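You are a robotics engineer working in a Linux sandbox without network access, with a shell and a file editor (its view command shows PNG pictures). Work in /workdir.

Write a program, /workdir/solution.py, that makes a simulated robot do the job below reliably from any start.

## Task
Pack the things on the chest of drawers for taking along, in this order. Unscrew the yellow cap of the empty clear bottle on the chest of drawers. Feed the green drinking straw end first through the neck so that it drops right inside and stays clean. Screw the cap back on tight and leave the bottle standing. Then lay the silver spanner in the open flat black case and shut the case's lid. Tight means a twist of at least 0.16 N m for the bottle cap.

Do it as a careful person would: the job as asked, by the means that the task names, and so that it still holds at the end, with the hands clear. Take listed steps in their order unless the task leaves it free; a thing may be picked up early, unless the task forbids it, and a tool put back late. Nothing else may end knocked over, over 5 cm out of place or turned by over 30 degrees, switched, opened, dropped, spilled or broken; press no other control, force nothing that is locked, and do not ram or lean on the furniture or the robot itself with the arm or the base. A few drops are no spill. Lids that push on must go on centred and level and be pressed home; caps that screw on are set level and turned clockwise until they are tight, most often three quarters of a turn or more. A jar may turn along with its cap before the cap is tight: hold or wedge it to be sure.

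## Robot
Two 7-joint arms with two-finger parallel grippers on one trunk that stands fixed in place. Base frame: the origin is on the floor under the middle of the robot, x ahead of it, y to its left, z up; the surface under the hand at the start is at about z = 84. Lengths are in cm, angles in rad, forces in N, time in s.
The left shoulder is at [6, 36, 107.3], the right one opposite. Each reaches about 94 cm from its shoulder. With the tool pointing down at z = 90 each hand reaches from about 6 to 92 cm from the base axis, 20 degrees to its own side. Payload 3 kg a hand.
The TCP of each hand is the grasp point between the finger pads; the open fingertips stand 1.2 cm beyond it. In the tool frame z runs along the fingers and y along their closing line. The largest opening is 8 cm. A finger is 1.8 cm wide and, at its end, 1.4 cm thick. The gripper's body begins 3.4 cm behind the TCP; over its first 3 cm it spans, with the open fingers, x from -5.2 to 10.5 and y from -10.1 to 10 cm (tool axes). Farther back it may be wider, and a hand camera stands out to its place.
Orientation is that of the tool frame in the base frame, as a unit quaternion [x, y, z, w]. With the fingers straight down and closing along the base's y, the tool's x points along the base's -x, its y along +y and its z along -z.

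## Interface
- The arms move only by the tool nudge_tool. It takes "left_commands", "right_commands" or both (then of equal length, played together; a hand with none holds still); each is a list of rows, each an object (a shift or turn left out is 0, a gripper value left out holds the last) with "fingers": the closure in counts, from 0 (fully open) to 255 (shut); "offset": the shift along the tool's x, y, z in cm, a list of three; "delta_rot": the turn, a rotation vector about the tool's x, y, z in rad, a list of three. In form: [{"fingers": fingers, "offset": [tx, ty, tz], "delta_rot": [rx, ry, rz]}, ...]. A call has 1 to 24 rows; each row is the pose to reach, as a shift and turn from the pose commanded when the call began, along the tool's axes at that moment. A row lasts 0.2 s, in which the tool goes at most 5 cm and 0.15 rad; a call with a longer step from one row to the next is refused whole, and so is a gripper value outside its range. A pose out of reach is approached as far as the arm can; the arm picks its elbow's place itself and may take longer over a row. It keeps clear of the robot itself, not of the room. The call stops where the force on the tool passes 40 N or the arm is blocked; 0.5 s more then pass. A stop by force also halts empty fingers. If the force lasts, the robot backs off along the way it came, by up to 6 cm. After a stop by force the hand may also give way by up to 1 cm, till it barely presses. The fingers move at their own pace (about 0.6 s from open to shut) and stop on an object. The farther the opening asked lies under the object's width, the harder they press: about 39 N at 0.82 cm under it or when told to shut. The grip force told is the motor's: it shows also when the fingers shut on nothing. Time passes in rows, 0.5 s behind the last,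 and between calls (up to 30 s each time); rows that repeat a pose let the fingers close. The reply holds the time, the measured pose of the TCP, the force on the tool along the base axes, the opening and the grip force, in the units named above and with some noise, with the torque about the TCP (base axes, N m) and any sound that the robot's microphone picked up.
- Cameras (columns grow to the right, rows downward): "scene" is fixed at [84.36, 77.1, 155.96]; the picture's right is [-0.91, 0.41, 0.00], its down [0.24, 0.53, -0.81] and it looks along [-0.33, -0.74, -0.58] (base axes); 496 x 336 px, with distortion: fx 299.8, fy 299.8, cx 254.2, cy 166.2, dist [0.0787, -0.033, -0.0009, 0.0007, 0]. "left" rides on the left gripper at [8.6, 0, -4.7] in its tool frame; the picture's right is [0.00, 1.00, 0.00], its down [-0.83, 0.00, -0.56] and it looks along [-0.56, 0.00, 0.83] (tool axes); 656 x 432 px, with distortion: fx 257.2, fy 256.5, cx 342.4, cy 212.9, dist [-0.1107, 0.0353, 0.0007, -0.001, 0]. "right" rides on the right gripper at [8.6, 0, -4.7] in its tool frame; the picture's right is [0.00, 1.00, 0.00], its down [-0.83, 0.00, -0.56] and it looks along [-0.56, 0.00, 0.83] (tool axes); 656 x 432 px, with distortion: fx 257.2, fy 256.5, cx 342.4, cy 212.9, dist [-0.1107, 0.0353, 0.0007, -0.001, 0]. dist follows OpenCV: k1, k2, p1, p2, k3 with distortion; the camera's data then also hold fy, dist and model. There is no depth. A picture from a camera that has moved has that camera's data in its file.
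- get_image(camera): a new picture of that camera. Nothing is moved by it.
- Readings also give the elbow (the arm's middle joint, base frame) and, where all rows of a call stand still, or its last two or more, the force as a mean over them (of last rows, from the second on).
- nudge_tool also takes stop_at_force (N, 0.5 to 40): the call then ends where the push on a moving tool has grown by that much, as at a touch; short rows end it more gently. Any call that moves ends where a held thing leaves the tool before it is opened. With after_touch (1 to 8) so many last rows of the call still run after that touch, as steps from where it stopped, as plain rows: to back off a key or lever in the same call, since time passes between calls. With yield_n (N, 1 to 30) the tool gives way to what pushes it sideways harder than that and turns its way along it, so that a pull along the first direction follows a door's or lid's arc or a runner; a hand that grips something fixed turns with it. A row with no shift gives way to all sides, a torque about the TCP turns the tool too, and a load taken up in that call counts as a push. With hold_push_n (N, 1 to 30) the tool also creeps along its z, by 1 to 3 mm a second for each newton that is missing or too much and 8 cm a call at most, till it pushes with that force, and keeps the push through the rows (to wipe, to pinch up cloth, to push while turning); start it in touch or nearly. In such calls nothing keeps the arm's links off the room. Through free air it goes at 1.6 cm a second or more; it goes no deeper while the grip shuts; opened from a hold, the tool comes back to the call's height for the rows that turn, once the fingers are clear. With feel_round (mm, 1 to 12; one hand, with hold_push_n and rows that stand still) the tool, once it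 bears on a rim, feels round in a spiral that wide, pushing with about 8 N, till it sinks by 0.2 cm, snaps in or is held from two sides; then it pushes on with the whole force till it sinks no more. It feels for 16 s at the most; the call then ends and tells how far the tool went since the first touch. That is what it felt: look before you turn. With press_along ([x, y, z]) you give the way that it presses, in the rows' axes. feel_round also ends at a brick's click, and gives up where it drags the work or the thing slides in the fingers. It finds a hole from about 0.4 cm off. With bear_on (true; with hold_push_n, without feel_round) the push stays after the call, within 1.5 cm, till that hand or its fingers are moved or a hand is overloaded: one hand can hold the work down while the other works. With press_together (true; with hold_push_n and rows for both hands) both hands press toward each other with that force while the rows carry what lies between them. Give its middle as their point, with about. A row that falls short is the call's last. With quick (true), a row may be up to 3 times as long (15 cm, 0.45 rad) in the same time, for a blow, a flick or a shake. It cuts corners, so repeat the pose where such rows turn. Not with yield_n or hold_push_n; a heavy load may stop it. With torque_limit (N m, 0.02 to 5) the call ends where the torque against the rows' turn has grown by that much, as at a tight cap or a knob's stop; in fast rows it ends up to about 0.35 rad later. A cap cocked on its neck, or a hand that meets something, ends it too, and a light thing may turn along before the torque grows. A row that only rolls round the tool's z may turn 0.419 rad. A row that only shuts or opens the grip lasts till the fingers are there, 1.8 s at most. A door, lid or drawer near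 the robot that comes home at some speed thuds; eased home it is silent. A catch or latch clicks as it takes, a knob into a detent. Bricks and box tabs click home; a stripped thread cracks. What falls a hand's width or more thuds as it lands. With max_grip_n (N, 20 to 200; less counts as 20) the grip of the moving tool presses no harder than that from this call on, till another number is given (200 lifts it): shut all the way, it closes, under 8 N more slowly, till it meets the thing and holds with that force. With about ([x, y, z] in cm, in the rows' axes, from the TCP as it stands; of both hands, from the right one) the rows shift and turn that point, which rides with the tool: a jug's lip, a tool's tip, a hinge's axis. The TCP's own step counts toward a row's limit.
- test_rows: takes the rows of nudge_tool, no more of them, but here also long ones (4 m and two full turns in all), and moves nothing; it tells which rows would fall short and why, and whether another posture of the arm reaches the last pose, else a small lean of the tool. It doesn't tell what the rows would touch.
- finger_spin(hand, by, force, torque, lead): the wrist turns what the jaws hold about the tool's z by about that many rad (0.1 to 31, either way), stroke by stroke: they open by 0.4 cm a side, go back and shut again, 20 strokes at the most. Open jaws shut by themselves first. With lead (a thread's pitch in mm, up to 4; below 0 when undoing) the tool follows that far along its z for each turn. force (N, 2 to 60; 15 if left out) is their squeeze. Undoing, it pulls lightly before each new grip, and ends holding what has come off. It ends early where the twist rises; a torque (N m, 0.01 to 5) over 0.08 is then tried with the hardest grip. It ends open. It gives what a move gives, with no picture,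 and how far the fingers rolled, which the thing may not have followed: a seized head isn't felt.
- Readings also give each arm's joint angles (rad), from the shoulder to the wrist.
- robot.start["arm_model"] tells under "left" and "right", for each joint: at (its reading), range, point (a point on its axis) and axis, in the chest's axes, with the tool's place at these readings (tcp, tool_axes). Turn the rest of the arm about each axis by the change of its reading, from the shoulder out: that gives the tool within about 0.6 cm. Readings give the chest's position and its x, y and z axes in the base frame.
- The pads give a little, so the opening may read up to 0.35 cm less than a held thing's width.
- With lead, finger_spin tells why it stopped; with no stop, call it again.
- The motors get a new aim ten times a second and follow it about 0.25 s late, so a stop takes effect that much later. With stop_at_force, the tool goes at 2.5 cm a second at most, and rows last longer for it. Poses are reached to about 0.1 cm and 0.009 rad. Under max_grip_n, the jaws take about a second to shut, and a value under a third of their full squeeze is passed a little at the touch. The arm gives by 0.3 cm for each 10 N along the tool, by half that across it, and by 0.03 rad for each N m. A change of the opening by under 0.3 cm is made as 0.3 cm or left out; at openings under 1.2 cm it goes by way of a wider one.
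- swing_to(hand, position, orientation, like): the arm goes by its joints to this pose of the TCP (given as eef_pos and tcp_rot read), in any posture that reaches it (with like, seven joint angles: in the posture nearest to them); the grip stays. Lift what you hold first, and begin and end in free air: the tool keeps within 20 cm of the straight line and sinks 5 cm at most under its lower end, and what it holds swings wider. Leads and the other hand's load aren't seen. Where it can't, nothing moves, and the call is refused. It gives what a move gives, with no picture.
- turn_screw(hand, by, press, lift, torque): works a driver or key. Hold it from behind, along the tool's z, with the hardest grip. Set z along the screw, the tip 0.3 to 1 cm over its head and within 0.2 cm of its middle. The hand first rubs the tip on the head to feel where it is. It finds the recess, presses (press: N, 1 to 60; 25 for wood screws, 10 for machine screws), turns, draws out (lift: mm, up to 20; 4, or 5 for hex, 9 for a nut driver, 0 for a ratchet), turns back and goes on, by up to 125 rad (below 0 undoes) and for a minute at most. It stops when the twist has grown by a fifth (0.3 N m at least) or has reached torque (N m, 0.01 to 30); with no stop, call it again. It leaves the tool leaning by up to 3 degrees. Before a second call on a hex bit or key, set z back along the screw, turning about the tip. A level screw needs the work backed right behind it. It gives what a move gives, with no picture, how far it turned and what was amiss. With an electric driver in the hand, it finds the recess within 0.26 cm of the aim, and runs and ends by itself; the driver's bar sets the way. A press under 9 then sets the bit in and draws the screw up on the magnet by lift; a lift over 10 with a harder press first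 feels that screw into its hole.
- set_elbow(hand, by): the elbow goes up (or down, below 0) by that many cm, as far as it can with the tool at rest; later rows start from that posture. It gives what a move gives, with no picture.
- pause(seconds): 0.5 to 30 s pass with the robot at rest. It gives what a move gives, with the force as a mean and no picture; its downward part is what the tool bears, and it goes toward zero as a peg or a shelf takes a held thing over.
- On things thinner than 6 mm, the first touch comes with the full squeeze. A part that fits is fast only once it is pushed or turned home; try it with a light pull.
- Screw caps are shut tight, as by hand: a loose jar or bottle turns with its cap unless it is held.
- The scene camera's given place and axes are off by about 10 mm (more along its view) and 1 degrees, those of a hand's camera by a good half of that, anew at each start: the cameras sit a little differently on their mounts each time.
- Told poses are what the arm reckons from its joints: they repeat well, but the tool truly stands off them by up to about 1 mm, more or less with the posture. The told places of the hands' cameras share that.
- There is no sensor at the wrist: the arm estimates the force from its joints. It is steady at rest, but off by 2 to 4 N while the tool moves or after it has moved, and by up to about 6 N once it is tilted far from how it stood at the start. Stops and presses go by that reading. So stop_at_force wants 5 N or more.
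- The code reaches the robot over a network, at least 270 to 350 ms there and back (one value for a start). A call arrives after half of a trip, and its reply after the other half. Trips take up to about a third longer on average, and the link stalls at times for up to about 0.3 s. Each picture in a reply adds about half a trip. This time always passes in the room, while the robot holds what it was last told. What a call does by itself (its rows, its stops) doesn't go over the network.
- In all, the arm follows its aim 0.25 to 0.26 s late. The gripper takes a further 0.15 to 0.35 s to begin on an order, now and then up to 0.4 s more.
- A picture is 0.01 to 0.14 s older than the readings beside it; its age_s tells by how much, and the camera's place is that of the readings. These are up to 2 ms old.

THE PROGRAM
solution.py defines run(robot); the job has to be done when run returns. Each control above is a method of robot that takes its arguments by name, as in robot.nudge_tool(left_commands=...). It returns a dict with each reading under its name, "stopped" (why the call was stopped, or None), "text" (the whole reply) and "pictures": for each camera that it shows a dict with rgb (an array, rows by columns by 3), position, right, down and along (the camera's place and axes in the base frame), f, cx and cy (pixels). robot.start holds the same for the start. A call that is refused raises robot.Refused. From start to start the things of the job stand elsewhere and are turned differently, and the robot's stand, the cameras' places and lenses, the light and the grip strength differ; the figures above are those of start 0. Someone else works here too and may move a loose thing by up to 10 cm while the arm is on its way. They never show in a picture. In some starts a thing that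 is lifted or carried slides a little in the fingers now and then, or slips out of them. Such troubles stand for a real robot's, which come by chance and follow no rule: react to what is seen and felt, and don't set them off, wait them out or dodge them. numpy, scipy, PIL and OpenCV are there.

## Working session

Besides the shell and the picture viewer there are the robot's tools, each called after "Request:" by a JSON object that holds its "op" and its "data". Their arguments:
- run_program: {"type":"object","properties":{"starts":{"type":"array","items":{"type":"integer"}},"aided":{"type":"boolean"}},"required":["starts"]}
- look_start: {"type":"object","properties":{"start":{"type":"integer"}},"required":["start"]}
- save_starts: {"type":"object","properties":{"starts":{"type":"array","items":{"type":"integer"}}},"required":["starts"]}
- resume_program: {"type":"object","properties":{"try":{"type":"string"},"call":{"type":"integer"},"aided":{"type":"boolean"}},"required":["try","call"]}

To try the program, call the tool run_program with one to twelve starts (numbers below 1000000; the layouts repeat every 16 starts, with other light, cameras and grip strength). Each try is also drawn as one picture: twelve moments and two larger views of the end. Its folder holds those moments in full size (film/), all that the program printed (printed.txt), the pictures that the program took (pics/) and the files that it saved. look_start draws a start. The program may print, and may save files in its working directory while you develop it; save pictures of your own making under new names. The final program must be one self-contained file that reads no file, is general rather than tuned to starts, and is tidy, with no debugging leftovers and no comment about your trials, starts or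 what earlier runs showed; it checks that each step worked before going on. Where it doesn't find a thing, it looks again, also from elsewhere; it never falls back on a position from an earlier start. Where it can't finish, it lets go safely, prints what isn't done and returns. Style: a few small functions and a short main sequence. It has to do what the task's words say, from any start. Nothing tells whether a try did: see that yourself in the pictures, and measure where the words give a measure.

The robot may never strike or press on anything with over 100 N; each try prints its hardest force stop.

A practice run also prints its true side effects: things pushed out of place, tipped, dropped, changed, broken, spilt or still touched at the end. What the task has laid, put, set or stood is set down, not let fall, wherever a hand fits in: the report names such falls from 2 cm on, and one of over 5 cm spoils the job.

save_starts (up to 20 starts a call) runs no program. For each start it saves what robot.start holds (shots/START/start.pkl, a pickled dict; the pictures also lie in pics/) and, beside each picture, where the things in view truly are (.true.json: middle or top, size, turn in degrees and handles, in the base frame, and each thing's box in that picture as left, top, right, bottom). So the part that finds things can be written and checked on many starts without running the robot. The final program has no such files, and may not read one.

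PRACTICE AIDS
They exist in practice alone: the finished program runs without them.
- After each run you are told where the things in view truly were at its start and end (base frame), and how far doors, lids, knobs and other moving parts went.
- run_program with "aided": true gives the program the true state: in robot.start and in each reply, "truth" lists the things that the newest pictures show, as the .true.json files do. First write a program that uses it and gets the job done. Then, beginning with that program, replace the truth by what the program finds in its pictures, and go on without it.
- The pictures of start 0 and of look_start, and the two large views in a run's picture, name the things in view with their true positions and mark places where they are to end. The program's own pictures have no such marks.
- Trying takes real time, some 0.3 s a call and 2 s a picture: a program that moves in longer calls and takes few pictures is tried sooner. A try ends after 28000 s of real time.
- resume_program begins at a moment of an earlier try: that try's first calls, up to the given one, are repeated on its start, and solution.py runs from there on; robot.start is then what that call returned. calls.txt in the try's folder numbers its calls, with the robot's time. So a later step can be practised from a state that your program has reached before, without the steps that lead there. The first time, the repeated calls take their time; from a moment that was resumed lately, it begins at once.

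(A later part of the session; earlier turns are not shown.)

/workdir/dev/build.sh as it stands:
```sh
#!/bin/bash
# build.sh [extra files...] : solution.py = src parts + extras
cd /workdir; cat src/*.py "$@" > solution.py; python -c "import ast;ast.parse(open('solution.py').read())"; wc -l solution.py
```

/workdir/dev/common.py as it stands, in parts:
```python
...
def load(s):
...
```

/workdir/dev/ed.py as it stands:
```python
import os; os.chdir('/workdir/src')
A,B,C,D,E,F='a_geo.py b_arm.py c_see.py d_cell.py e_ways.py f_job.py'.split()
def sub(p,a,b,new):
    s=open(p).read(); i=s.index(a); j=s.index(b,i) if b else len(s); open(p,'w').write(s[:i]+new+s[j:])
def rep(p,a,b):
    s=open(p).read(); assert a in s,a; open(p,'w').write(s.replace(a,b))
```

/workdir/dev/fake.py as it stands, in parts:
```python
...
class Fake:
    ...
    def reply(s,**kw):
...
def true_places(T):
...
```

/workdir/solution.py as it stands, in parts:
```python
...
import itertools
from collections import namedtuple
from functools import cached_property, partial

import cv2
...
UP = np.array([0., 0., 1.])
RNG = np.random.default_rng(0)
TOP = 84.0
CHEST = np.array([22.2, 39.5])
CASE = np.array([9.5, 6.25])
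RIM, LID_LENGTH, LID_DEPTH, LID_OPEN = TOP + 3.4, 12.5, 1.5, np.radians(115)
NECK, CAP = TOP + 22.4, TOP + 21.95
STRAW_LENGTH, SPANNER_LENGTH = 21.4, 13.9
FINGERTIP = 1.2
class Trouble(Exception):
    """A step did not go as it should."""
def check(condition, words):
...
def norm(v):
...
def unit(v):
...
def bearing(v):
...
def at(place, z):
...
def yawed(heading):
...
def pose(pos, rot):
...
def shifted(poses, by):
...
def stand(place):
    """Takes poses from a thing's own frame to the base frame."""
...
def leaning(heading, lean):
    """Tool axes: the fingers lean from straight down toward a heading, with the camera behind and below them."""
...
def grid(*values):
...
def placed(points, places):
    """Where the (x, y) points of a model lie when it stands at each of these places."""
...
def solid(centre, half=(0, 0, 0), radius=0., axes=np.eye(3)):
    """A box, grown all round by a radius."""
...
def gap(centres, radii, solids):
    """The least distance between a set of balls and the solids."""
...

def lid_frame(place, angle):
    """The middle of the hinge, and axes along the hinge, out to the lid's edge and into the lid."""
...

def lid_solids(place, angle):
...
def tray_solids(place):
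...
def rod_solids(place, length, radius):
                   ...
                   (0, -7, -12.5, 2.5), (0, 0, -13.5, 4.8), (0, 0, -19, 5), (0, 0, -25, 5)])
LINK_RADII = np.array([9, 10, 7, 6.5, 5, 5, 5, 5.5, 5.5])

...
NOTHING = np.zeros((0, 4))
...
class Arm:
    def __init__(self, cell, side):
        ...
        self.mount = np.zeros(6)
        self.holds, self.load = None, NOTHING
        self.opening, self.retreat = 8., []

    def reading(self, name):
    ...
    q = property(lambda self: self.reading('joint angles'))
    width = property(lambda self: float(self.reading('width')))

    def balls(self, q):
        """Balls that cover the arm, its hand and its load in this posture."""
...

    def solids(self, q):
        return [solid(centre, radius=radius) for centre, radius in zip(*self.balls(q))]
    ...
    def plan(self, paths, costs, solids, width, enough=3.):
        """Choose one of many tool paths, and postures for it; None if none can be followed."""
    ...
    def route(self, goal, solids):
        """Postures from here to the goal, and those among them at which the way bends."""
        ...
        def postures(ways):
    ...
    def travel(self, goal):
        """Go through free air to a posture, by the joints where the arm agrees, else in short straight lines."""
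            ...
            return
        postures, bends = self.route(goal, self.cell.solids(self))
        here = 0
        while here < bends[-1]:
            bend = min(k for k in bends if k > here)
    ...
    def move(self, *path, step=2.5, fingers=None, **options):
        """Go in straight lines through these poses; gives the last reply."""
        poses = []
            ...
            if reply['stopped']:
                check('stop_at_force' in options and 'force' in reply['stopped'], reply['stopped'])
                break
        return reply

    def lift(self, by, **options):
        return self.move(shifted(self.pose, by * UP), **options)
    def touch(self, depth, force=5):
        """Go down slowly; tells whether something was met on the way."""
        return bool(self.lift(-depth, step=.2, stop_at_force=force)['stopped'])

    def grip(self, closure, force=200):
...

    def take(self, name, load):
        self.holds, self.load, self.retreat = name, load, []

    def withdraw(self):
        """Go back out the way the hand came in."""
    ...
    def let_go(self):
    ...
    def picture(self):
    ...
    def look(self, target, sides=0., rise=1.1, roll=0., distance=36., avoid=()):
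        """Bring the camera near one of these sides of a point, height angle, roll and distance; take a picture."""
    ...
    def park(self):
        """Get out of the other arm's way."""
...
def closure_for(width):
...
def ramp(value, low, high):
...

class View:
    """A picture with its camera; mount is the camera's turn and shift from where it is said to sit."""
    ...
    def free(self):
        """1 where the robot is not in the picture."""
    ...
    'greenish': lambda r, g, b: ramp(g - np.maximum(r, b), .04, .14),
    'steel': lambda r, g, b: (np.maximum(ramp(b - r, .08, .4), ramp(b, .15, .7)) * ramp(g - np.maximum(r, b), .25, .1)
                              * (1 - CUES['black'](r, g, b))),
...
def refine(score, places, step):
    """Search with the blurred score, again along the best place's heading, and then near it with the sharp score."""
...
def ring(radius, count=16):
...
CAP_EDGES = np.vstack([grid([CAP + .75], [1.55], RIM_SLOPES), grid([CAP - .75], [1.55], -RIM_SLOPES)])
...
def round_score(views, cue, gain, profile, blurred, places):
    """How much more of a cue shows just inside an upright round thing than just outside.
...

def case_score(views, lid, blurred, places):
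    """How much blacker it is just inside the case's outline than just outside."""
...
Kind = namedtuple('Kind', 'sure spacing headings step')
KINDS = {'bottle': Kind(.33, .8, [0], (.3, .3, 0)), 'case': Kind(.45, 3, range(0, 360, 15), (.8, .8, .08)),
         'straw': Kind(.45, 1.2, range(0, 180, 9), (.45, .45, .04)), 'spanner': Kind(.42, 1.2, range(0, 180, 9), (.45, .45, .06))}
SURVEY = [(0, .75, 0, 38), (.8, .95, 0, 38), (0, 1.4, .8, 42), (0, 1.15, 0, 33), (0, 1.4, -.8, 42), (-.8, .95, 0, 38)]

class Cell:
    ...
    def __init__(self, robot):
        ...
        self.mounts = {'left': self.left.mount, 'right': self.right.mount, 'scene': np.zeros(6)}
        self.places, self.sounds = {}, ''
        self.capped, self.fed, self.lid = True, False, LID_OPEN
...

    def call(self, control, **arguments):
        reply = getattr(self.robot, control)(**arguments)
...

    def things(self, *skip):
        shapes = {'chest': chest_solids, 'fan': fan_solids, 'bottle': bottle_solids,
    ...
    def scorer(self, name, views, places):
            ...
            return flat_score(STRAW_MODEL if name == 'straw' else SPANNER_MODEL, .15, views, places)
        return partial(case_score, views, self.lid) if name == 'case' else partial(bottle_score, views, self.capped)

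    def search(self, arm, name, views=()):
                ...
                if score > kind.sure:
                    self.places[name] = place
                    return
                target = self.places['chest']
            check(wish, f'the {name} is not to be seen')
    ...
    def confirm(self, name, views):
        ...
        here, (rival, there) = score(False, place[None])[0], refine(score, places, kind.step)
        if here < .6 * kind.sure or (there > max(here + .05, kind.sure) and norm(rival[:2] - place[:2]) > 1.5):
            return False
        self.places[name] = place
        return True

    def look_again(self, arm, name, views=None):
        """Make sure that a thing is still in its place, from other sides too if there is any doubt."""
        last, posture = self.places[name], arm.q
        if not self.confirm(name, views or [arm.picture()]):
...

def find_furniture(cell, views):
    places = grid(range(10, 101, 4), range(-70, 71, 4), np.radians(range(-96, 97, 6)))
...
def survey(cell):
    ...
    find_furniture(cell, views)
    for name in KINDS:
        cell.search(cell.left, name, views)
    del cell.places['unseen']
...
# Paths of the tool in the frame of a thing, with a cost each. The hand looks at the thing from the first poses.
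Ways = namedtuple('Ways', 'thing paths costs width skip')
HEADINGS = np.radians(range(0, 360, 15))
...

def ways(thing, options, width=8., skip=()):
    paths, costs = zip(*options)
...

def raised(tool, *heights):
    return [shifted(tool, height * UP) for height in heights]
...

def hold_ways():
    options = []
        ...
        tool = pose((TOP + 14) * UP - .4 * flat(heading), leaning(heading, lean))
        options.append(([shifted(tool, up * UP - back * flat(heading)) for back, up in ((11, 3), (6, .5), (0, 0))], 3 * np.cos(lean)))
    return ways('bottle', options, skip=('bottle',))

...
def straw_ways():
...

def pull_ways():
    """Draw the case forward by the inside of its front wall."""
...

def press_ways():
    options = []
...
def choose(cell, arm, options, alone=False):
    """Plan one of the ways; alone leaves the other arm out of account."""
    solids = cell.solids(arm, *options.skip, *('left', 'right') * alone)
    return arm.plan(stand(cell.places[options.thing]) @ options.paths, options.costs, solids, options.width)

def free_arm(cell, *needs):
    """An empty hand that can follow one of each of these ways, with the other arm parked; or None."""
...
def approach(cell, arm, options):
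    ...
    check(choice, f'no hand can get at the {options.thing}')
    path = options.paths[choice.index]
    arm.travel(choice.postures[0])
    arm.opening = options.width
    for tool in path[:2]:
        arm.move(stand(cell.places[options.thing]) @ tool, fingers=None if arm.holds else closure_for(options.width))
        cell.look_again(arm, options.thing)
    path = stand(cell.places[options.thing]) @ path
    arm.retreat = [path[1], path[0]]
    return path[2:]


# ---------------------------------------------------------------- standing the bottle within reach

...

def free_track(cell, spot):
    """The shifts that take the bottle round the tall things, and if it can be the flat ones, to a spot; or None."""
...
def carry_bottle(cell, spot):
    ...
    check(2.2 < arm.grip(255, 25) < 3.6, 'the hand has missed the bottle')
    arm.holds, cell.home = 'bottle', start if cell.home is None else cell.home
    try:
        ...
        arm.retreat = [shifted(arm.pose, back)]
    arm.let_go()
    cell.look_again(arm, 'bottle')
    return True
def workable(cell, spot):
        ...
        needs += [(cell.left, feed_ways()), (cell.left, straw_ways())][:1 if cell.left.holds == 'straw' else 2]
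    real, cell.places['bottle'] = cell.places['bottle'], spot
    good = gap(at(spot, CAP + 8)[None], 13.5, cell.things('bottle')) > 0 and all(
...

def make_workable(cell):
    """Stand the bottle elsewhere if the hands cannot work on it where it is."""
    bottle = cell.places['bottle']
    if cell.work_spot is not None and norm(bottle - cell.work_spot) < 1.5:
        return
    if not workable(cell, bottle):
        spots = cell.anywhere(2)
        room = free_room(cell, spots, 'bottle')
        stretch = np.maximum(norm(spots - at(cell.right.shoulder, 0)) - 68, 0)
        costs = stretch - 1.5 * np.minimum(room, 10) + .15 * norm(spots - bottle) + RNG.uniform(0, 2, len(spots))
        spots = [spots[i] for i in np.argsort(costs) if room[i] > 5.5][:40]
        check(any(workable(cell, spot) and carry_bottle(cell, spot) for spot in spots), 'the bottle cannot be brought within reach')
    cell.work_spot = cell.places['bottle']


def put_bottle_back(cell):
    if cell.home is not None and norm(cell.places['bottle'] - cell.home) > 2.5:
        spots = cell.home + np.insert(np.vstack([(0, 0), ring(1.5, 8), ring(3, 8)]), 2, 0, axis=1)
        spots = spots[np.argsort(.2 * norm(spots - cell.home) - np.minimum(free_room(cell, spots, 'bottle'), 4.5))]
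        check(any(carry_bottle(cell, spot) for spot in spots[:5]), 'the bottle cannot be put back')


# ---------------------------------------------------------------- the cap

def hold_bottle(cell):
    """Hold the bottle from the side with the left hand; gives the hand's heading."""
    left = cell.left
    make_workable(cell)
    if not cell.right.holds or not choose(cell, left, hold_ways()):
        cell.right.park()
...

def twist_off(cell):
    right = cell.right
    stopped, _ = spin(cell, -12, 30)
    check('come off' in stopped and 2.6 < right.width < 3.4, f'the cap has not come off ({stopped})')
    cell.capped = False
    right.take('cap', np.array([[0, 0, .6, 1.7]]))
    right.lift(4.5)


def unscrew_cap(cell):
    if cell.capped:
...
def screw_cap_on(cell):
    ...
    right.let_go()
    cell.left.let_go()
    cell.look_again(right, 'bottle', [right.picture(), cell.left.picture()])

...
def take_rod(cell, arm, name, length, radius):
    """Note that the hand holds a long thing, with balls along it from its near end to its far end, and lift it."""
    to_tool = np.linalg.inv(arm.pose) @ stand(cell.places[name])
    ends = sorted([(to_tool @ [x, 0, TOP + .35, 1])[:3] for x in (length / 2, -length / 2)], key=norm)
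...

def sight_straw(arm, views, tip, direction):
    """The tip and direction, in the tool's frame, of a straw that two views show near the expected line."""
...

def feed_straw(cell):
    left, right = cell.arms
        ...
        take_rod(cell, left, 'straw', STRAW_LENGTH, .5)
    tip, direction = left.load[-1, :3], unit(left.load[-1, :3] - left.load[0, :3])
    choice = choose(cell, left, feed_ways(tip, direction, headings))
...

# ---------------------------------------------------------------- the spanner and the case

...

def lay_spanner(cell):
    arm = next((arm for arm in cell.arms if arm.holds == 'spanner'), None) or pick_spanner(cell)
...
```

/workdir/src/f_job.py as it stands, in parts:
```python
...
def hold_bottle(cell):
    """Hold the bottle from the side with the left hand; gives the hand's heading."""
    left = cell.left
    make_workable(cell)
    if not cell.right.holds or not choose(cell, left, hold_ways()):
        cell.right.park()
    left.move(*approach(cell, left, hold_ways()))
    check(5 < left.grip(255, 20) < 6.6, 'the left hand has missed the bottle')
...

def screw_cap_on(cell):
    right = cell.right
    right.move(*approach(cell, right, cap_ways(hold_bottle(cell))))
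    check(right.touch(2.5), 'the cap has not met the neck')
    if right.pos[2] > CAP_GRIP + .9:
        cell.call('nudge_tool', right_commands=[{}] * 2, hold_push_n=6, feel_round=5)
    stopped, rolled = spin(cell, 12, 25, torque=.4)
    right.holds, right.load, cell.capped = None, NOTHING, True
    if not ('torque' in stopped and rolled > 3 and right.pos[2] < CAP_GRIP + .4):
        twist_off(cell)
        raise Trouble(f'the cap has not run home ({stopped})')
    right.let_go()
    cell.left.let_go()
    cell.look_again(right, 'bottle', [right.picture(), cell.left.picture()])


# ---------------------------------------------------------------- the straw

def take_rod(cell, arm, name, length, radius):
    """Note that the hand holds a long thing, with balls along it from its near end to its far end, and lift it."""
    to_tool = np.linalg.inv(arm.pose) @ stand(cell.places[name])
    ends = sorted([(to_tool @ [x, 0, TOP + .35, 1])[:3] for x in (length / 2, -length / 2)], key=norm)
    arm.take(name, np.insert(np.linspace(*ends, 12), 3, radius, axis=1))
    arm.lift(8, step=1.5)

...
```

```bash
cd /workdir/dev && cp -r ../src /tmp/src_017 && python - <<'E'
from ed import *
rep(A,"from collections import namedtuple\n","from collections import namedtuple\nfrom contextlib import contextmanager\n")
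rep(A,"LINK_RADII = np.array([9, 10, 7, 6.5, 5, 5, 5, 5.5, 5.5])","LINK_RADII = np.array([9, 10, 7, 6.5, 5, 5, 5.5, 5.5, 5.5])")
rep(A,"NECK, CAP = TOP + 22.4, TOP + 21.95\n","NECK, CAP, LOOSE_CAP = TOP + 22.4, TOP + 21.95, TOP + .75\n")
rep(A,"LID_OPEN = TOP + 3.4, 12.5, 1.5, np.radians(115)","LID_OPEN, LID_DOWN = TOP + 3.4, 12.5, 1.5, np.radians(115), .04")
rep(A,'''def lid_frame(''','''def headroom(place):
    """The room that a hand needs over the bottle to turn the cap."""
    return [solid(at(place, CAP + 10), radius=12)]


def lid_frame(''')

# ---- arm
rep(B,"""        self.holds, self.load = None, NOTHING
        self.opening, self.retreat = 8., []
""","""        self.holds, self.load, self.grasp = None, NOTHING, None
        self.opening, self.retreat = 8., []
""")
rep(B,"""    width = property(lambda self: float(self.reading('width')))
""","""    width = property(lambda self: float(self.reading('width')))
    gripping = property(lambda self: self.width > .4 and self.reading('grip_force') > .35)
""")
rep(B,"""        postures, bends = self.route(goal, self.cell.solids(self))
        here = 0
""","""        postures, bends = self.route(goal, self.cell.solids(self))
        here, self.retreat = 0, []
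""")
rep(B,"""                check('stop_at_force' in options and 'force' in reply['stopped'], reply['stopped'])
                break
        return reply
""","""                check('stop_at_force' in options and 'force' in reply['stopped'], reply['stopped'])
                return True
        check(norm(self.pos - path[-1][:3, 3]) < 1, f'the {self.side} hand has not got to its aim')
        return False
""")
rep(B,'"""Go in straight lines through these poses; gives the last reply."""','"""Go in straight lines through these poses; tells whether a touch that was asked for ended the move."""')
rep(B,"return bool(self.lift(-depth, step=.2, stop_at_force=force)['stopped'])","return self.lift(-depth, step=.2, stop_at_force=force)")
rep(B,"""    def take(self, name, load):
        self.holds, self.load, self.retreat = name, load, []
""","""    def take(self, name, load, grasp):
        \"\"\"Note a held thing: balls that cover it, and the tool's pose in its frame when it lies on the top.\"\"\"
        self.holds, self.load, self.grasp, self.retreat = name, load, grasp, []
""")

# ---- seeing
rep(C,'''class View:''','''def contrast(image):
    """How far each pixel stands out from its surroundings, so that glare does not count."""
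    return image + 2.56 - cv2.medianBlur(np.uint8(np.clip(50 * image + 128, 0, 255)), 51) / 50


class View:''')
sub(C,"    'steel':","    'pale'","""    'steel': lambda r, g, b: ramp(contrast(2 * b - r), .12, .5) * ramp(g - np.maximum(r, b), .25, .1),
""")
rep(C,'''def case_score(''','''def cap_score(views, blurred, places):
    return round_score(views, 'yellow', 1.5, CAP_EDGES + [LOOSE_CAP - CAP, 0, 0], blurred, places)


def case_score(''')

# ---- cell
sub(D,"KINDS = {","SURVEY =","""KINDS = {'bottle': Kind(.33, .8, [0], (.3, .3, 0)), 'cap': Kind(.4, .8, [0], (.3, .3, 0)),
         'case': Kind(.45, 3, range(0, 360, 15), (.8, .8, .08)),
         'straw': Kind(.45, 1.2, range(0, 180, 9), (.45, .45, .04)),
         'spanner': Kind(.56, 1.2, range(0, 180, 9), (.45, .45, .06))}
""")
sub(D,"        self.places, self.sounds = {}, ''","    def call(","""        self.places, self.homes, self.lost, self.doubtful = {}, {}, set(), []
        self.capped, self.fed, self.lid = True, False, LID_OPEN
        self.sounds, self.work_spot = '', None

""")
sub(D,"    def things(","    def solids(",'''    def shape(self, name, place, skip=()):
        if name == 'case':
            return tray_solids(place) * ('tray' not in skip) + lid_solids(place, self.lid) * ('lid' not in skip)
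        if name == 'unseen':
            return [solid(at(place, TOP), (*CHEST, 23), 0, yawed(place[2]))]
        if name in RODS:
            return rod_solids(place, *RODS[name])
        return {'chest': chest_solids, 'fan': fan_solids, 'bottle': bottle_solids}[name](place)

    def things(self, *skip):
        skip += tuple(arm.holds for arm in self.arms if arm.holds != 'bottle')
        return sum((self.shape(name, place, skip) for name, place in self.places.items() if name not in skip), self.doubtful)

    @contextmanager
    def supposing(self, name, place):
        real, self.places[name] = self.places[name], place
        try:
            yield
        finally:
            self.places[name] = real

''')
rep(D,"SURVEY =","RODS = {'straw': (STRAW_LENGTH, .7), 'spanner': (SPANNER_LENGTH - 2, 1), 'cap': (0, 2)}\nSURVEY =")
rep(D,"""        return partial(case_score, views, self.lid) if name == 'case' else partial(bottle_score, views, self.capped)
""","""        return {'case': partial(case_score, views, self.lid), 'bottle': partial(bottle_score, views, self.capped),
                'cap': partial(cap_score, views)}[name]
""")
rep(D,"""                    self.places[name] = place
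                    return
""","""                    self.places[name], self.doubtful = place, []
                    self.lost.discard(name)
                    return
""")
rep(D,"""norm(rival[:2] - place[:2]) > 1.5):
            return False
""","""norm(rival[:2] - place[:2]) > 1.5):
            self.doubtful = self.shape(name, rival) * bool(there > kind.sure)
            return False
""")
sub(D,"        last, posture = self.places[name], arm.q","def find_furniture",'''        last, tool, retreat = self.places[name], arm.pose, arm.retreat
        if self.confirm(name, views or [arm.picture()]):
            return
        self.lost.add(name)
        arm.withdraw()
        posture = arm.q
        self.search(arm, name)
        change = self.places[name] - last
        check(norm(change[:2]) < 1.5 and abs(np.sin(change[2])) < .15, f'the {name} has moved')
        arm.travel(posture)
        arm.retreat = retreat
        arm.move(tool)


''')
rep(D,"    for name in KINDS:\n","    for name in ('bottle', 'case', 'straw', 'spanner'):\n")

# ---- ways
rep(E,"Ways = namedtuple('Ways', 'thing paths costs width skip')","Ways = namedtuple('Ways', 'thing paths costs width skip spare')")
sub(E,"def ways(","def raised",'''def ways(thing, options, width=8., skip=(), spare=lambda place: []):
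    """skip names the things that the hand may touch, and spare gives further room that it has to leave free."""
    paths, costs = zip(*options)
    return Ways(thing, np.array(paths), np.array(costs, float), width, skip, spare)


''')
rep(E,"""3 * np.cos(lean)))
    return ways('bottle', options, skip=('bottle',))""","""3 * np.cos(lean)))
    return ways('bottle', options, skip=('bottle',), spare=headroom)""")
rep(E,'''def hold_ways(''','''def loose_cap_ways():
    tools = [pose((LOOSE_CAP + CAP_GRIP - CAP) * UP, leaning(heading, 0.)) for heading in HEADINGS]
    return ways('cap', [(raised(tool, 12, 4, 0), 0) for tool in tools], 5.5, ('cap',))


def hold_ways(''')
sub(E,"def pull_ways(","def press_ways",'''def slide_ways(start, end):
    """Put shut fingertips down on the case's middle line, and push its front wall along that line."""
    options = []
    for heading, lean in grid(HEADINGS, (0, .3)):
        down, pushed = (shifted(pick_pose(0, heading, lean), (0, y, 1.7)) for y in (start, end))
        options.append((raised(down, 12, 5, 0) + raised(pushed, 0, 5), 6 * lean + 3 * np.cos(heading) ** 2))
    return ways('case', options, 0., ('tray', 'spanner') + ('lid',) * (end > start))


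''')
sub(E,"    solids = cell.solids(arm, *options.skip","def free_arm",'''    place = cell.places[options.thing]
    solids = cell.solids(arm, *options.skip, *('left', 'right') * alone) + options.spare(place)
    return arm.plan(stand(place) @ options.paths, options.costs, solids, options.width)


''')
sub(E,"    path = options.paths[choice.index]",None,'''    path = options.paths[choice.index]
    arm.travel(choice.postures[0])
    arm.opening, arm.retreat = options.width, []
    for tool in path[:2]:
        arm.retreat = [arm.pose]
        arm.move(stand(cell.places[options.thing]) @ tool, fingers=None if arm.holds else closure_for(options.width))
        cell.look_again(arm, options.thing)
    path = stand(cell.places[options.thing]) @ path
    arm.retreat = [path[1], path[0]]
    return path[2:]
''')

# ---- job
rep(F,"# ---------------------------------------------------------------- standing the bottle within reach","# ---------------------------------------------------------------- moving things about")
rep(F,'''def free_track(''','''def put_down(cell, arm):
    """Lay what a hand holds on a free part of the top."""
    name, spots = arm.holds, cell.anywhere(4, HEADINGS[::3])
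    along = np.insert(placed(grid(np.linspace(-.5, .5, 7) * RODS[name][0], [0]), spots), 2, 0, axis=-1)
    room = np.minimum(free_room(cell, along).min(1), 8)
    spots, costs = spots[room > 3], (.1 * norm(at(arm.pos, 0) - spots * [1, 1, 0]) - room)[room > 3]
    paths = np.array([raised(stand(spot) @ arm.grasp, 12, 1.5) for spot in spots])
    choice = arm.plan(paths, costs, cell.solids(arm), 3.3)
    check(choice, f'there is no room to put the {name} down')
    arm.travel(choice.postures[0])
    arm.opening, arm.retreat = arm.width + 2, [paths[choice.index, 0]]
    arm.move(paths[choice.index, 1])
    arm.touch(1.7)
    cell.places[name] = spots[choice.index]
    arm.let_go()


def free_track(''')
sub(F,"    arm.holds, cell.home = 'bottle'","    arm.let_go()\n    cell.look_again(arm, 'bottle')","""    arm.holds = 'bottle'
    cell.homes.setdefault('bottle', start)
    try:
        arm.move(*path, step=1.5)
    finally:
        cell.places['bottle'] = at(start + arm.pos - grasp[:3, 3], 0)
        arm.retreat = [shifted(arm.pose, back)]
        if arm.gripping:
            arm.touch(2.1)
""")
sub(F,"    real, cell.places['bottle'] =","def make_workable","""    with cell.supposing('bottle', spot):
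        return gap(at(spot, CAP + 8)[None], 13.5, cell.things('bottle')) > 0 and all(
            (choice := choose(cell, arm, options, alone=True)) and choice.room > 1 for arm, options in needs)


""")
sub(F,"    bottle = cell.places['bottle']\n    if cell.work_spot","# ---------------------------------------------------------------- the cap",'''    bottle = cell.places['bottle']
    if cell.work_spot is not None and norm(bottle - cell.work_spot) < 1.5:
        return
    if not (workable(cell, bottle) or workable(cell, bottle)):
        if cell.left.holds == 'straw':
            put_down(cell, cell.left)
        elif cell.left.holds:
            cell.left.let_go()
        spots = cell.anywhere(2)
        room = free_room(cell, spots, 'bottle')
        stretch = np.maximum(norm(spots - at(cell.right.shoulder, 0)) - 68, 0)
        costs = stretch - 1.5 * np.minimum(room, 10) + .15 * norm(spots - bottle) + RNG.uniform(0, 2, len(spots))
        for spot in [spots[i] for i in np.argsort(costs) if room[i] > 5.5][:40]:
            if workable(cell, spot) and carry_bottle(cell, spot):
                break
    cell.work_spot = cell.places['bottle']


def put_bottle_back(cell):
    home = cell.homes.get('bottle')
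    if home is not None and norm(cell.places['bottle'] - home) > 3.5:
        spots = home + np.insert(np.vstack([(0, 0), ring(1.5, 8), ring(3, 8)]), 2, 0, axis=1)
        spots = spots[np.argsort(.2 * norm(spots - home) - np.minimum(free_room(cell, spots, 'bottle'), 4.5))]
        check(any(carry_bottle(cell, spot) for spot in spots[:5]), 'the bottle cannot be put back')


''')
sub(F,"def twist_off(","def unscrew_cap",'''def take_cap(right):
    right.take('cap', np.array([[0, 0, .6, 1.7]]), loose_cap_ways().paths[0, -1])
    right.lift(4.5)


def twist_off(cell):
    stopped, _ = spin(cell, -12, 30)
    check('come off' in stopped and 2.6 < cell.right.width < 3.4, f'the cap has not come off ({stopped})')
    cell.capped = False
    take_cap(cell.right)


def pick_cap(cell):
    cell.left.park()
    cell.right.move(*approach(cell, cell.right, loose_cap_ways()))
    check(2.6 < cell.right.grip(255, 25) < 3.4, 'the hand has missed the cap')
    del cell.places['cap']
    take_cap(cell.right)


''')
rep(F,"""    right = cell.right
    right.move(*approach(cell, right, cap_ways(hold_bottle(cell))))
""","""    right = cell.right
    if cell.capped:
        return
    if not right.holds:
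        pick_cap(cell)
    right.move(*approach(cell, right, cap_ways(hold_bottle(cell))))
""")
sub(F,"    to_tool = np.linalg.inv(arm.pose)","def sight_straw",'''    grasp = np.linalg.inv(stand(cell.places[name])) @ arm.pose
    ends = sorted([np.linalg.solve(grasp, [x, 0, TOP + .35, 1])[:3] for x in (length / 2, -length / 2)], key=norm)
    arm.take(name, np.insert(np.linspace(*ends, 12), 3, radius, axis=1), grasp)
    arm.lift(8, step=1.5)


def pinch(arm):
    """Close on the straw just enough to hold it: a harder grip would crush it."""
    for closure in [236] * 6 + [237] * 3:
        arm.grip(215)
        if arm.grip(closure) < .605:
            break
    check(arm.gripping, 'the fingers have missed the straw')


''')
sub(F,"def feed_straw(","    tip, direction = left.load[-1",'''def find_straw(cell):
    """A straw that has left the hand is either in the bottle or on the top."""
    views = [cell.right.look(at(cell.places['bottle'], CAP - 8), side, .6) for side in (-.8, 0, .8)]
    cell.search(cell.right, 'bottle', views)
    cell.fed = straw_is_in(cell, views)
    if cell.fed:
        del cell.places['straw']
        cell.lost.remove('straw')
    else:
        cell.search(cell.right, 'straw', views)


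def feed_straw(cell):
    left, right = cell.arms
    if cell.fed:
        return
    make_workable(cell)
    headings = watch_neck(cell)
    if left.holds == 'bottle':
        left.let_go()
        cell.look_again(left, 'bottle', [left.picture(), right.picture()])
    if not left.holds:
        left.move(*approach(cell, left, straw_ways()))
        pinch(left)
        take_rod(cell, left, 'straw', STRAW_LENGTH, .5)
''')
sub(F,"    left.let_go()\n    cell.fed = straw_is_in(cell, [left","# ---------------------------------------------------------------- the spanner",'''    cell.lost.add('straw')
    left.let_go()
    find_straw(cell, [left.picture(), right.picture()])
    check(cell.fed, 'the straw is not in the bottle')


''')
sub(F,"def find_straw(","def feed_straw",'''def find_straw(cell, views=()):
    """A straw that has left the hand is either in the bottle or on the top."""
    if not (views and straw_is_in(cell, views)):
        views = [cell.right.look(at(cell.places['bottle'], CAP - 8), side, .6) for side in (-.8, 0, .8)]
        cell.search(cell.right, 'bottle', views)
    cell.fed = straw_is_in(cell, views)
    if cell.fed:
        del cell.places['straw']
        cell.lost.remove('straw')
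    else:
        cell.search(cell.right, 'straw', views)


''')
sub(F,"def lay_spanner(",None,'''def spanner_is_in(cell):
    ends = placed(grid((-6.5, 6.5), [0]), cell.places['spanner']) - cell.places['case'][:2]
    return (np.abs(ends @ yawed(cell.places['case'][2])[:2, :2]) < CASE).all()


def lay_spanner(cell):
    arm = next((arm for arm in cell.arms if arm.holds == 'spanner'), None)
    if arm or not spanner_is_in(cell):
        arm = arm or pick_spanner(cell)
        middle, axis = arm.load[:, :3].mean(0), unit(arm.load[-1, :3] - arm.load[0, :3])
        arm.move(*approach(cell, arm, lay_ways(-np.arctan(axis[2] / axis[0]), middle[0])))
        check(arm.touch(2.6) and arm.gripping, 'the spanner has not met the floor of the case')
        cell.places['spanner'] = at(arm.pos + arm.pose[:3, :3] @ middle, bearing(arm.pose[:3, :3] @ axis))
        arm.lift(.2)
        arm.let_go()
        cell.look_again(arm, 'spanner')
        check(spanner_is_in(cell), 'the spanner is not in the case')
    del cell.places['spanner']


def moved_back(case, distance):
    return case + distance * yawed(case[2])[:, 1]


def slide_case(cell, distance):
    """Draw the open case forward from inside (distance below 0), or push the shut case back from outside."""
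    options = slide_ways(-2.5, distance - 5.2) if distance < 0 else slide_ways(-10.5, distance - 7.3)
    arm = free_arm(cell, options)
    *path, up = approach(cell, arm, options)
    cell.homes.setdefault('case', cell.places['case'])
    arm.move(*path, step=1)
    cell.places['case'] = moved_back(cell.places['case'], distance)
    arm.retreat = [up, shifted(up, 7 * UP)]
    arm.withdraw()
    cell.look_again(arm, 'case')


def room_needed(cell):
    """How far the case has to come forward for fingers to get behind its lid."""
    options, case = lid_ways(cell.lid), cell.places['case']
    for distance in (0, 3, 4.5, 6, 7.5):
        with cell.supposing('case', moved_back(case, -distance)):
            if distance and free_room(cell, cell.places['bottle'], 'bottle') < 3.5:
                break
            choices = [choose(cell, arm, options, alone=True) for arm in cell.arms]
            if any(choice and choice.room > min(distance, 1.5) for choice in choices):
                return distance
    raise Trouble('the fingers cannot get behind the lid')


def look_at_lid(cell, arm):
    """Find out how far the lid is open, and where the case is now."""
    views = [arm.look(at(cell.places['case'], RIM), side, .8) for side in (-.8, 0, .8)]
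    step = KINDS['case'].step
    places = cell.places['case'] + step * RNG.normal(size=(300, 3)) * 2
    fits = {lid: refine(partial(case_score, views, lid), places, step) for lid in (LID_DOWN, .7, 1.4, LID_OPEN)}
    cell.lid = max(fits, key=lambda lid: fits[lid][1])
    cell.places['case'] = fits[cell.lid][0]
    cell.lost.discard('lid')


def lower_lid(cell):
    if cell.lid == LID_DOWN:
        return
    if distance := room_needed(cell):
        slide_case(cell, -distance)
    options = lid_ways(cell.lid)
    arm = free_arm(cell, options)
    path = approach(cell, arm, options)
    arm.move(*path[:3], step=1)
    cell.lost.add('lid')
    try:
        arm.move(*path[3:], step=1)
    finally:
        arm.retreat = [shifted(arm.pose, 7 * unit(UP - arm.pose[:3, 2]))]
    cell.lid = LID_DOWN
    arm.withdraw()
    look_at_lid(cell, arm)
    check(cell.lid == LID_DOWN, 'the lid is still open')


def latch_lid(cell):
    if 'click' in cell.sounds:
        return
    arm = free_arm(cell, press_ways())
    approach(cell, arm, press_ways())
    arm.lift(-2.5)
    for force in (8, 16, 25, 33):
        check(arm.touch(2.5, force), 'the lid is not under the fingers')
        if 'click' in cell.sounds:
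            break
        arm.lift(.7)
    check('click' in cell.sounds, 'the lid has not clicked shut')
    arm.withdraw()


def put_case_back(cell):
    case = cell.places['case']
    distance = (cell.homes.get('case', case) - case) @ yawed(case[2])[:, 1]
    if distance > 2.5:
        slide_case(cell, distance - .7)


# ---------------------------------------------------------------- the job

def clear_hands(cell):
    """Draw the hands back after a trouble, and note what has slipped out of them."""
    for arm in (cell.right, cell.left):
        if arm.holds and not arm.gripping:
            cell.lost.add(arm.holds)
            cell.places.setdefault(arm.holds, at(arm.pos, 0))
        if arm.holds in RODS and arm.gripping:
            arm.withdraw()
        elif arm.holds or arm.retreat:
            arm.let_go()


def recover(cell):
    clear_hands(cell)
    cell.work_spot = None
    for name in sorted(cell.lost):
        if name == 'straw':
            find_straw(cell)
        elif name == 'lid':
            look_at_lid(cell, cell.right)
        else:
            cell.search(cell.right, name)


def give_up(cell):
    for arm in cell.arms:
        if arm.holds:
            put_down(cell, arm)


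def attempt(cell, step, between=recover):
    """Do a step, beginning it anew after each trouble; tells whether it was done."""
    for again in range(8):
        try:
            if again:
                between(cell)
            step(cell)
            return True
        except Exception as trouble:
            print(f'{step.__name__}: {trouble}')
    return False


def run(robot):
    cell = Cell(robot)
    steps = [survey, unscrew_cap, feed_straw, screw_cap_on, put_bottle_back, lay_spanner, lower_lid, latch_lid, put_case_back]
    while steps and attempt(cell, steps[0]):
        del steps[0]
    if steps:
        attempt(cell, clear_hands, clear_hands)
        attempt(cell, give_up, clear_hands)
    print('Not done: ' + ', '.join(step.__name__ for step in steps) if steps else 'Done.')
''')
rep(F,"""    arm.move(*path[:3], step=1)
    cell.lost.add('lid')
""","""    arm.move(*path[:3], step=1)
    cell.sounds = ''
    cell.lost.add('lid')
""")
E
cat >> dbg.py <<'E'
_print = print
def print(*a, **k):
    import sys, traceback
    _print(*a, **k); open('trace.txt', 'a').write('REFUSED ---- ' + ' '.join(map(str, a))[:150] + '\n')
    e = sys.exc_info()[1]
    if e is not None and not isinstance(e, Trouble): _print(traceback.format_exc()[-900:])
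E
cd /workdir && dev/build.sh dev/dbg.py; python -m pyflakes solution.py 2>/dev/null | head
```

```text
1486 solution.py
```

```bash
cd /workdir/dev && python - <<'E'
from ed import *
rep(F,"""    if 'click' in cell.sounds:
        return
    arm = free_arm(cell, press_ways())""","""    arm = free_arm(cell, press_ways())""")
sub(F,"def twist_off(","def pick_cap",'''def twist_off(cell):
    cell.lost.add('cap')
    stopped, _ = spin(cell, -12, 30)
    check('come off' in stopped and 2.6 < cell.right.width < 3.4, f'the cap has not come off ({stopped})')
    cell.capped = False
    cell.lost.remove('cap')
    take_cap(cell.right)


def look_at_bottle(cell):
    return [cell.right.look(at(cell.places['bottle'], CAP - 8), side, .6) for side in (-.8, 0, .8)]


def find_cap(cell):
    """A cap that has left the hand is either on the neck or on the top."""
    views, top = look_at_bottle(cell), at(cell.places['bottle'], CAP + .3)[None]
    cell.capped = np.median([view.sample(view.cue('yellow'), top) for view in views]) > .5
    cell.places.pop('cap', None)
    if cell.capped:
        cell.lost.remove('cap')
    else:
        cell.search(cell.right, 'cap', views)


''')
rep(F,"""        views = [cell.right.look(at(cell.places['bottle'], CAP - 8), side, .6) for side in (-.8, 0, .8)]
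        cell.search(cell.right, 'bottle', views)
""","""        views = look_at_bottle(cell)
        cell.search(cell.right, 'bottle', views)
""")
sub(F,"def screw_cap_on(","# ---------------------------------------------------------------- the straw",'''def screw_cap_on(cell):
    right = cell.right
    if cell.tight:
        return
    if cell.capped:
        unscrew_cap(cell)
    elif not right.holds:
        pick_cap(cell)
    right.move(*approach(cell, right, cap_ways(hold_bottle(cell))))
    check(right.touch(2.5), 'the cap has not met the neck')
    if right.pos[2] > CAP_GRIP + .9:
        cell.call('nudge_tool', right_commands=[{}] * 2, hold_push_n=6, feel_round=5)
    stopped, rolled = spin(cell, 12, 25, torque=.4)
    right.holds, right.load, cell.capped = None, NOTHING, True
    cell.tight = 'torque' in stopped and rolled > 3 and right.pos[2] < CAP_GRIP + .4
    if not cell.tight:
        twist_off(cell)
        raise Trouble(f'the cap has not run home ({stopped})')
    right.let_go()
    cell.left.let_go()
    cell.look_again(right, 'bottle', [right.picture(), cell.left.picture()])


''')
rep(F,"""    left = cell.left
    make_workable(cell)
    if not cell.right.holds""","""    left = cell.left
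    if left.holds == 'bottle':
        return bearing(left.pose[:3, 2])
    make_workable(cell)
    if not cell.right.holds""")
rep(D,"self.capped, self.fed, self.lid = True, False, LID_OPEN","self.capped, self.fed, self.tight, self.lid = True, False, False, LID_OPEN")
sub(F,"    for name in sorted(cell.lost):","def give_up","""    finders = {'straw': find_straw, 'cap': find_cap, 'lid': partial(look_at_lid, arm=cell.right)}
    for name in sorted(cell.lost):
        if name in finders:
            finders[name](cell)
        else:
            cell.search(cell.right, name)


""")
rep(F,"""            cell.lost.add(arm.holds)
            cell.places.setdefault(arm.holds, at(arm.pos, 0))
""","""            cell.lost.add(arm.holds)
""")
rep(F,"""    cell.places.pop('cap', None)
    if cell.capped:""","""    cell.places.pop('cap', None)
    if cell.capped:""")
E
cd /workdir && dev/build.sh dev/dbg.py; cd dev; cat > t_room.py <<'E'
from logs import *
from fake import *
import time
for n in eval(sys.argv[1]):
    r=Fake(n,Chain); c=Cell(r); c.places=true_places(r.T); t=time.time()
    out=[]
    for k in range(3):
        try: out.append(room_needed(c))
        except Trouble as e: out.append(str(e))
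    print(n,out,workable(c,c.places['bottle']),f'{time.time()-t:.1f}s')
E
python t_room.py "(4,7,9,10,12,0,1,2,3,5)"
```

```text
1504 solution.py
4 [0, 0, 0] True 1.1s
7 ['the fingers cannot get behind the lid', 'the fingers cannot get behind the lid', 'the fingers cannot get behind the lid'] False 0.9s
9 [6, 6, 6] False 1.9s
10 [0, 0, 0] False 1.0s
12 [0, 0, 0] False 1.1s
0 [0, 0, 0] True 1.4s
1 [0, 0, 0] False 2.3s
2 [0, 0, 0] True 2.2s
3 [0, 0, 0] False 2.8s
5 [0, 0, 0] True 2.8s
```

```bash
cd /workdir/dev && python - <<'E'
from logs import *
from fake import *
for n in (7,9):
    r=Fake(n,Chain); c=Cell(r); c.places=true_places(r.T); case=c.places['case']; o=lid_ways(LID_OPEN)
    print(n,'bottle in case frame',(c.places['bottle']-case)[:2]@yawed(case[2])[:2,:2],'fan',(c.places['fan']-case)[:2]@yawed(case[2])[:2,:2])
    for d in (0,3,4.5,6,7.5):
        with c.supposing('case',moved_back(case,-d)):
            print(d,free_room(c,c.places['bottle'],'bottle'),[(ch:=choose(c,a,o,alone=True)) and round(float(ch.room),1) for a in c.arms])
E
```

```text
7 bottle in case frame [-22.48  10.33] fan [-48.88   0.  ]
0 3.1064449134018064 [None, None]
3 3.1064449134018064 [None, None]
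4.5 3.1064449134018064 [0.3, None]
6 3.1064449134018064 [1.3, None]
7.5 3.1064449134018064 [2.7, None]
9 bottle in case frame [-15.65  -7.76] fan [-47.1  -10.27]
0 6.328995413511099 [None, None]
3 6.1469128568174805 [None, None]
4.5 6.146912856817476 [None, 0.4]
6 6.1469128568174725 [None, 1.9]
7.5 6.1469128568174805 [None, 3.0]
```

```bash
cd /workdir/dev && python - <<'E'
from ed import *
sub(F,"    for distance in (0, 3, 4.5, 6, 7.5):","def look_at_lid","""    bottle = at(cell.places['bottle'], TOP + 2)[None]
    for distance in (0, 3, 4.5, 6, 7.5, 9):
        place = moved_back(case, -distance)
        with cell.supposing('case', place):
            choices = [choose(cell, arm, options, alone=True) for arm in cell.arms]
        if distance and gap(bottle, 3.5, tray_solids(place)) < 0:
            break
        if any(choice and choice.room > min(distance, 1.2) for choice in choices):
            return distance
    raise Trouble('the fingers cannot get behind the lid')


""")
E
cd /workdir && dev/build.sh dev/dbg.py; cd dev; python t_room.py "(7,9)"
```

```text
1506 solution.py
7 [6, 6, 6] False 2.3s
9 [6, 6, 6] False 2.0s
```

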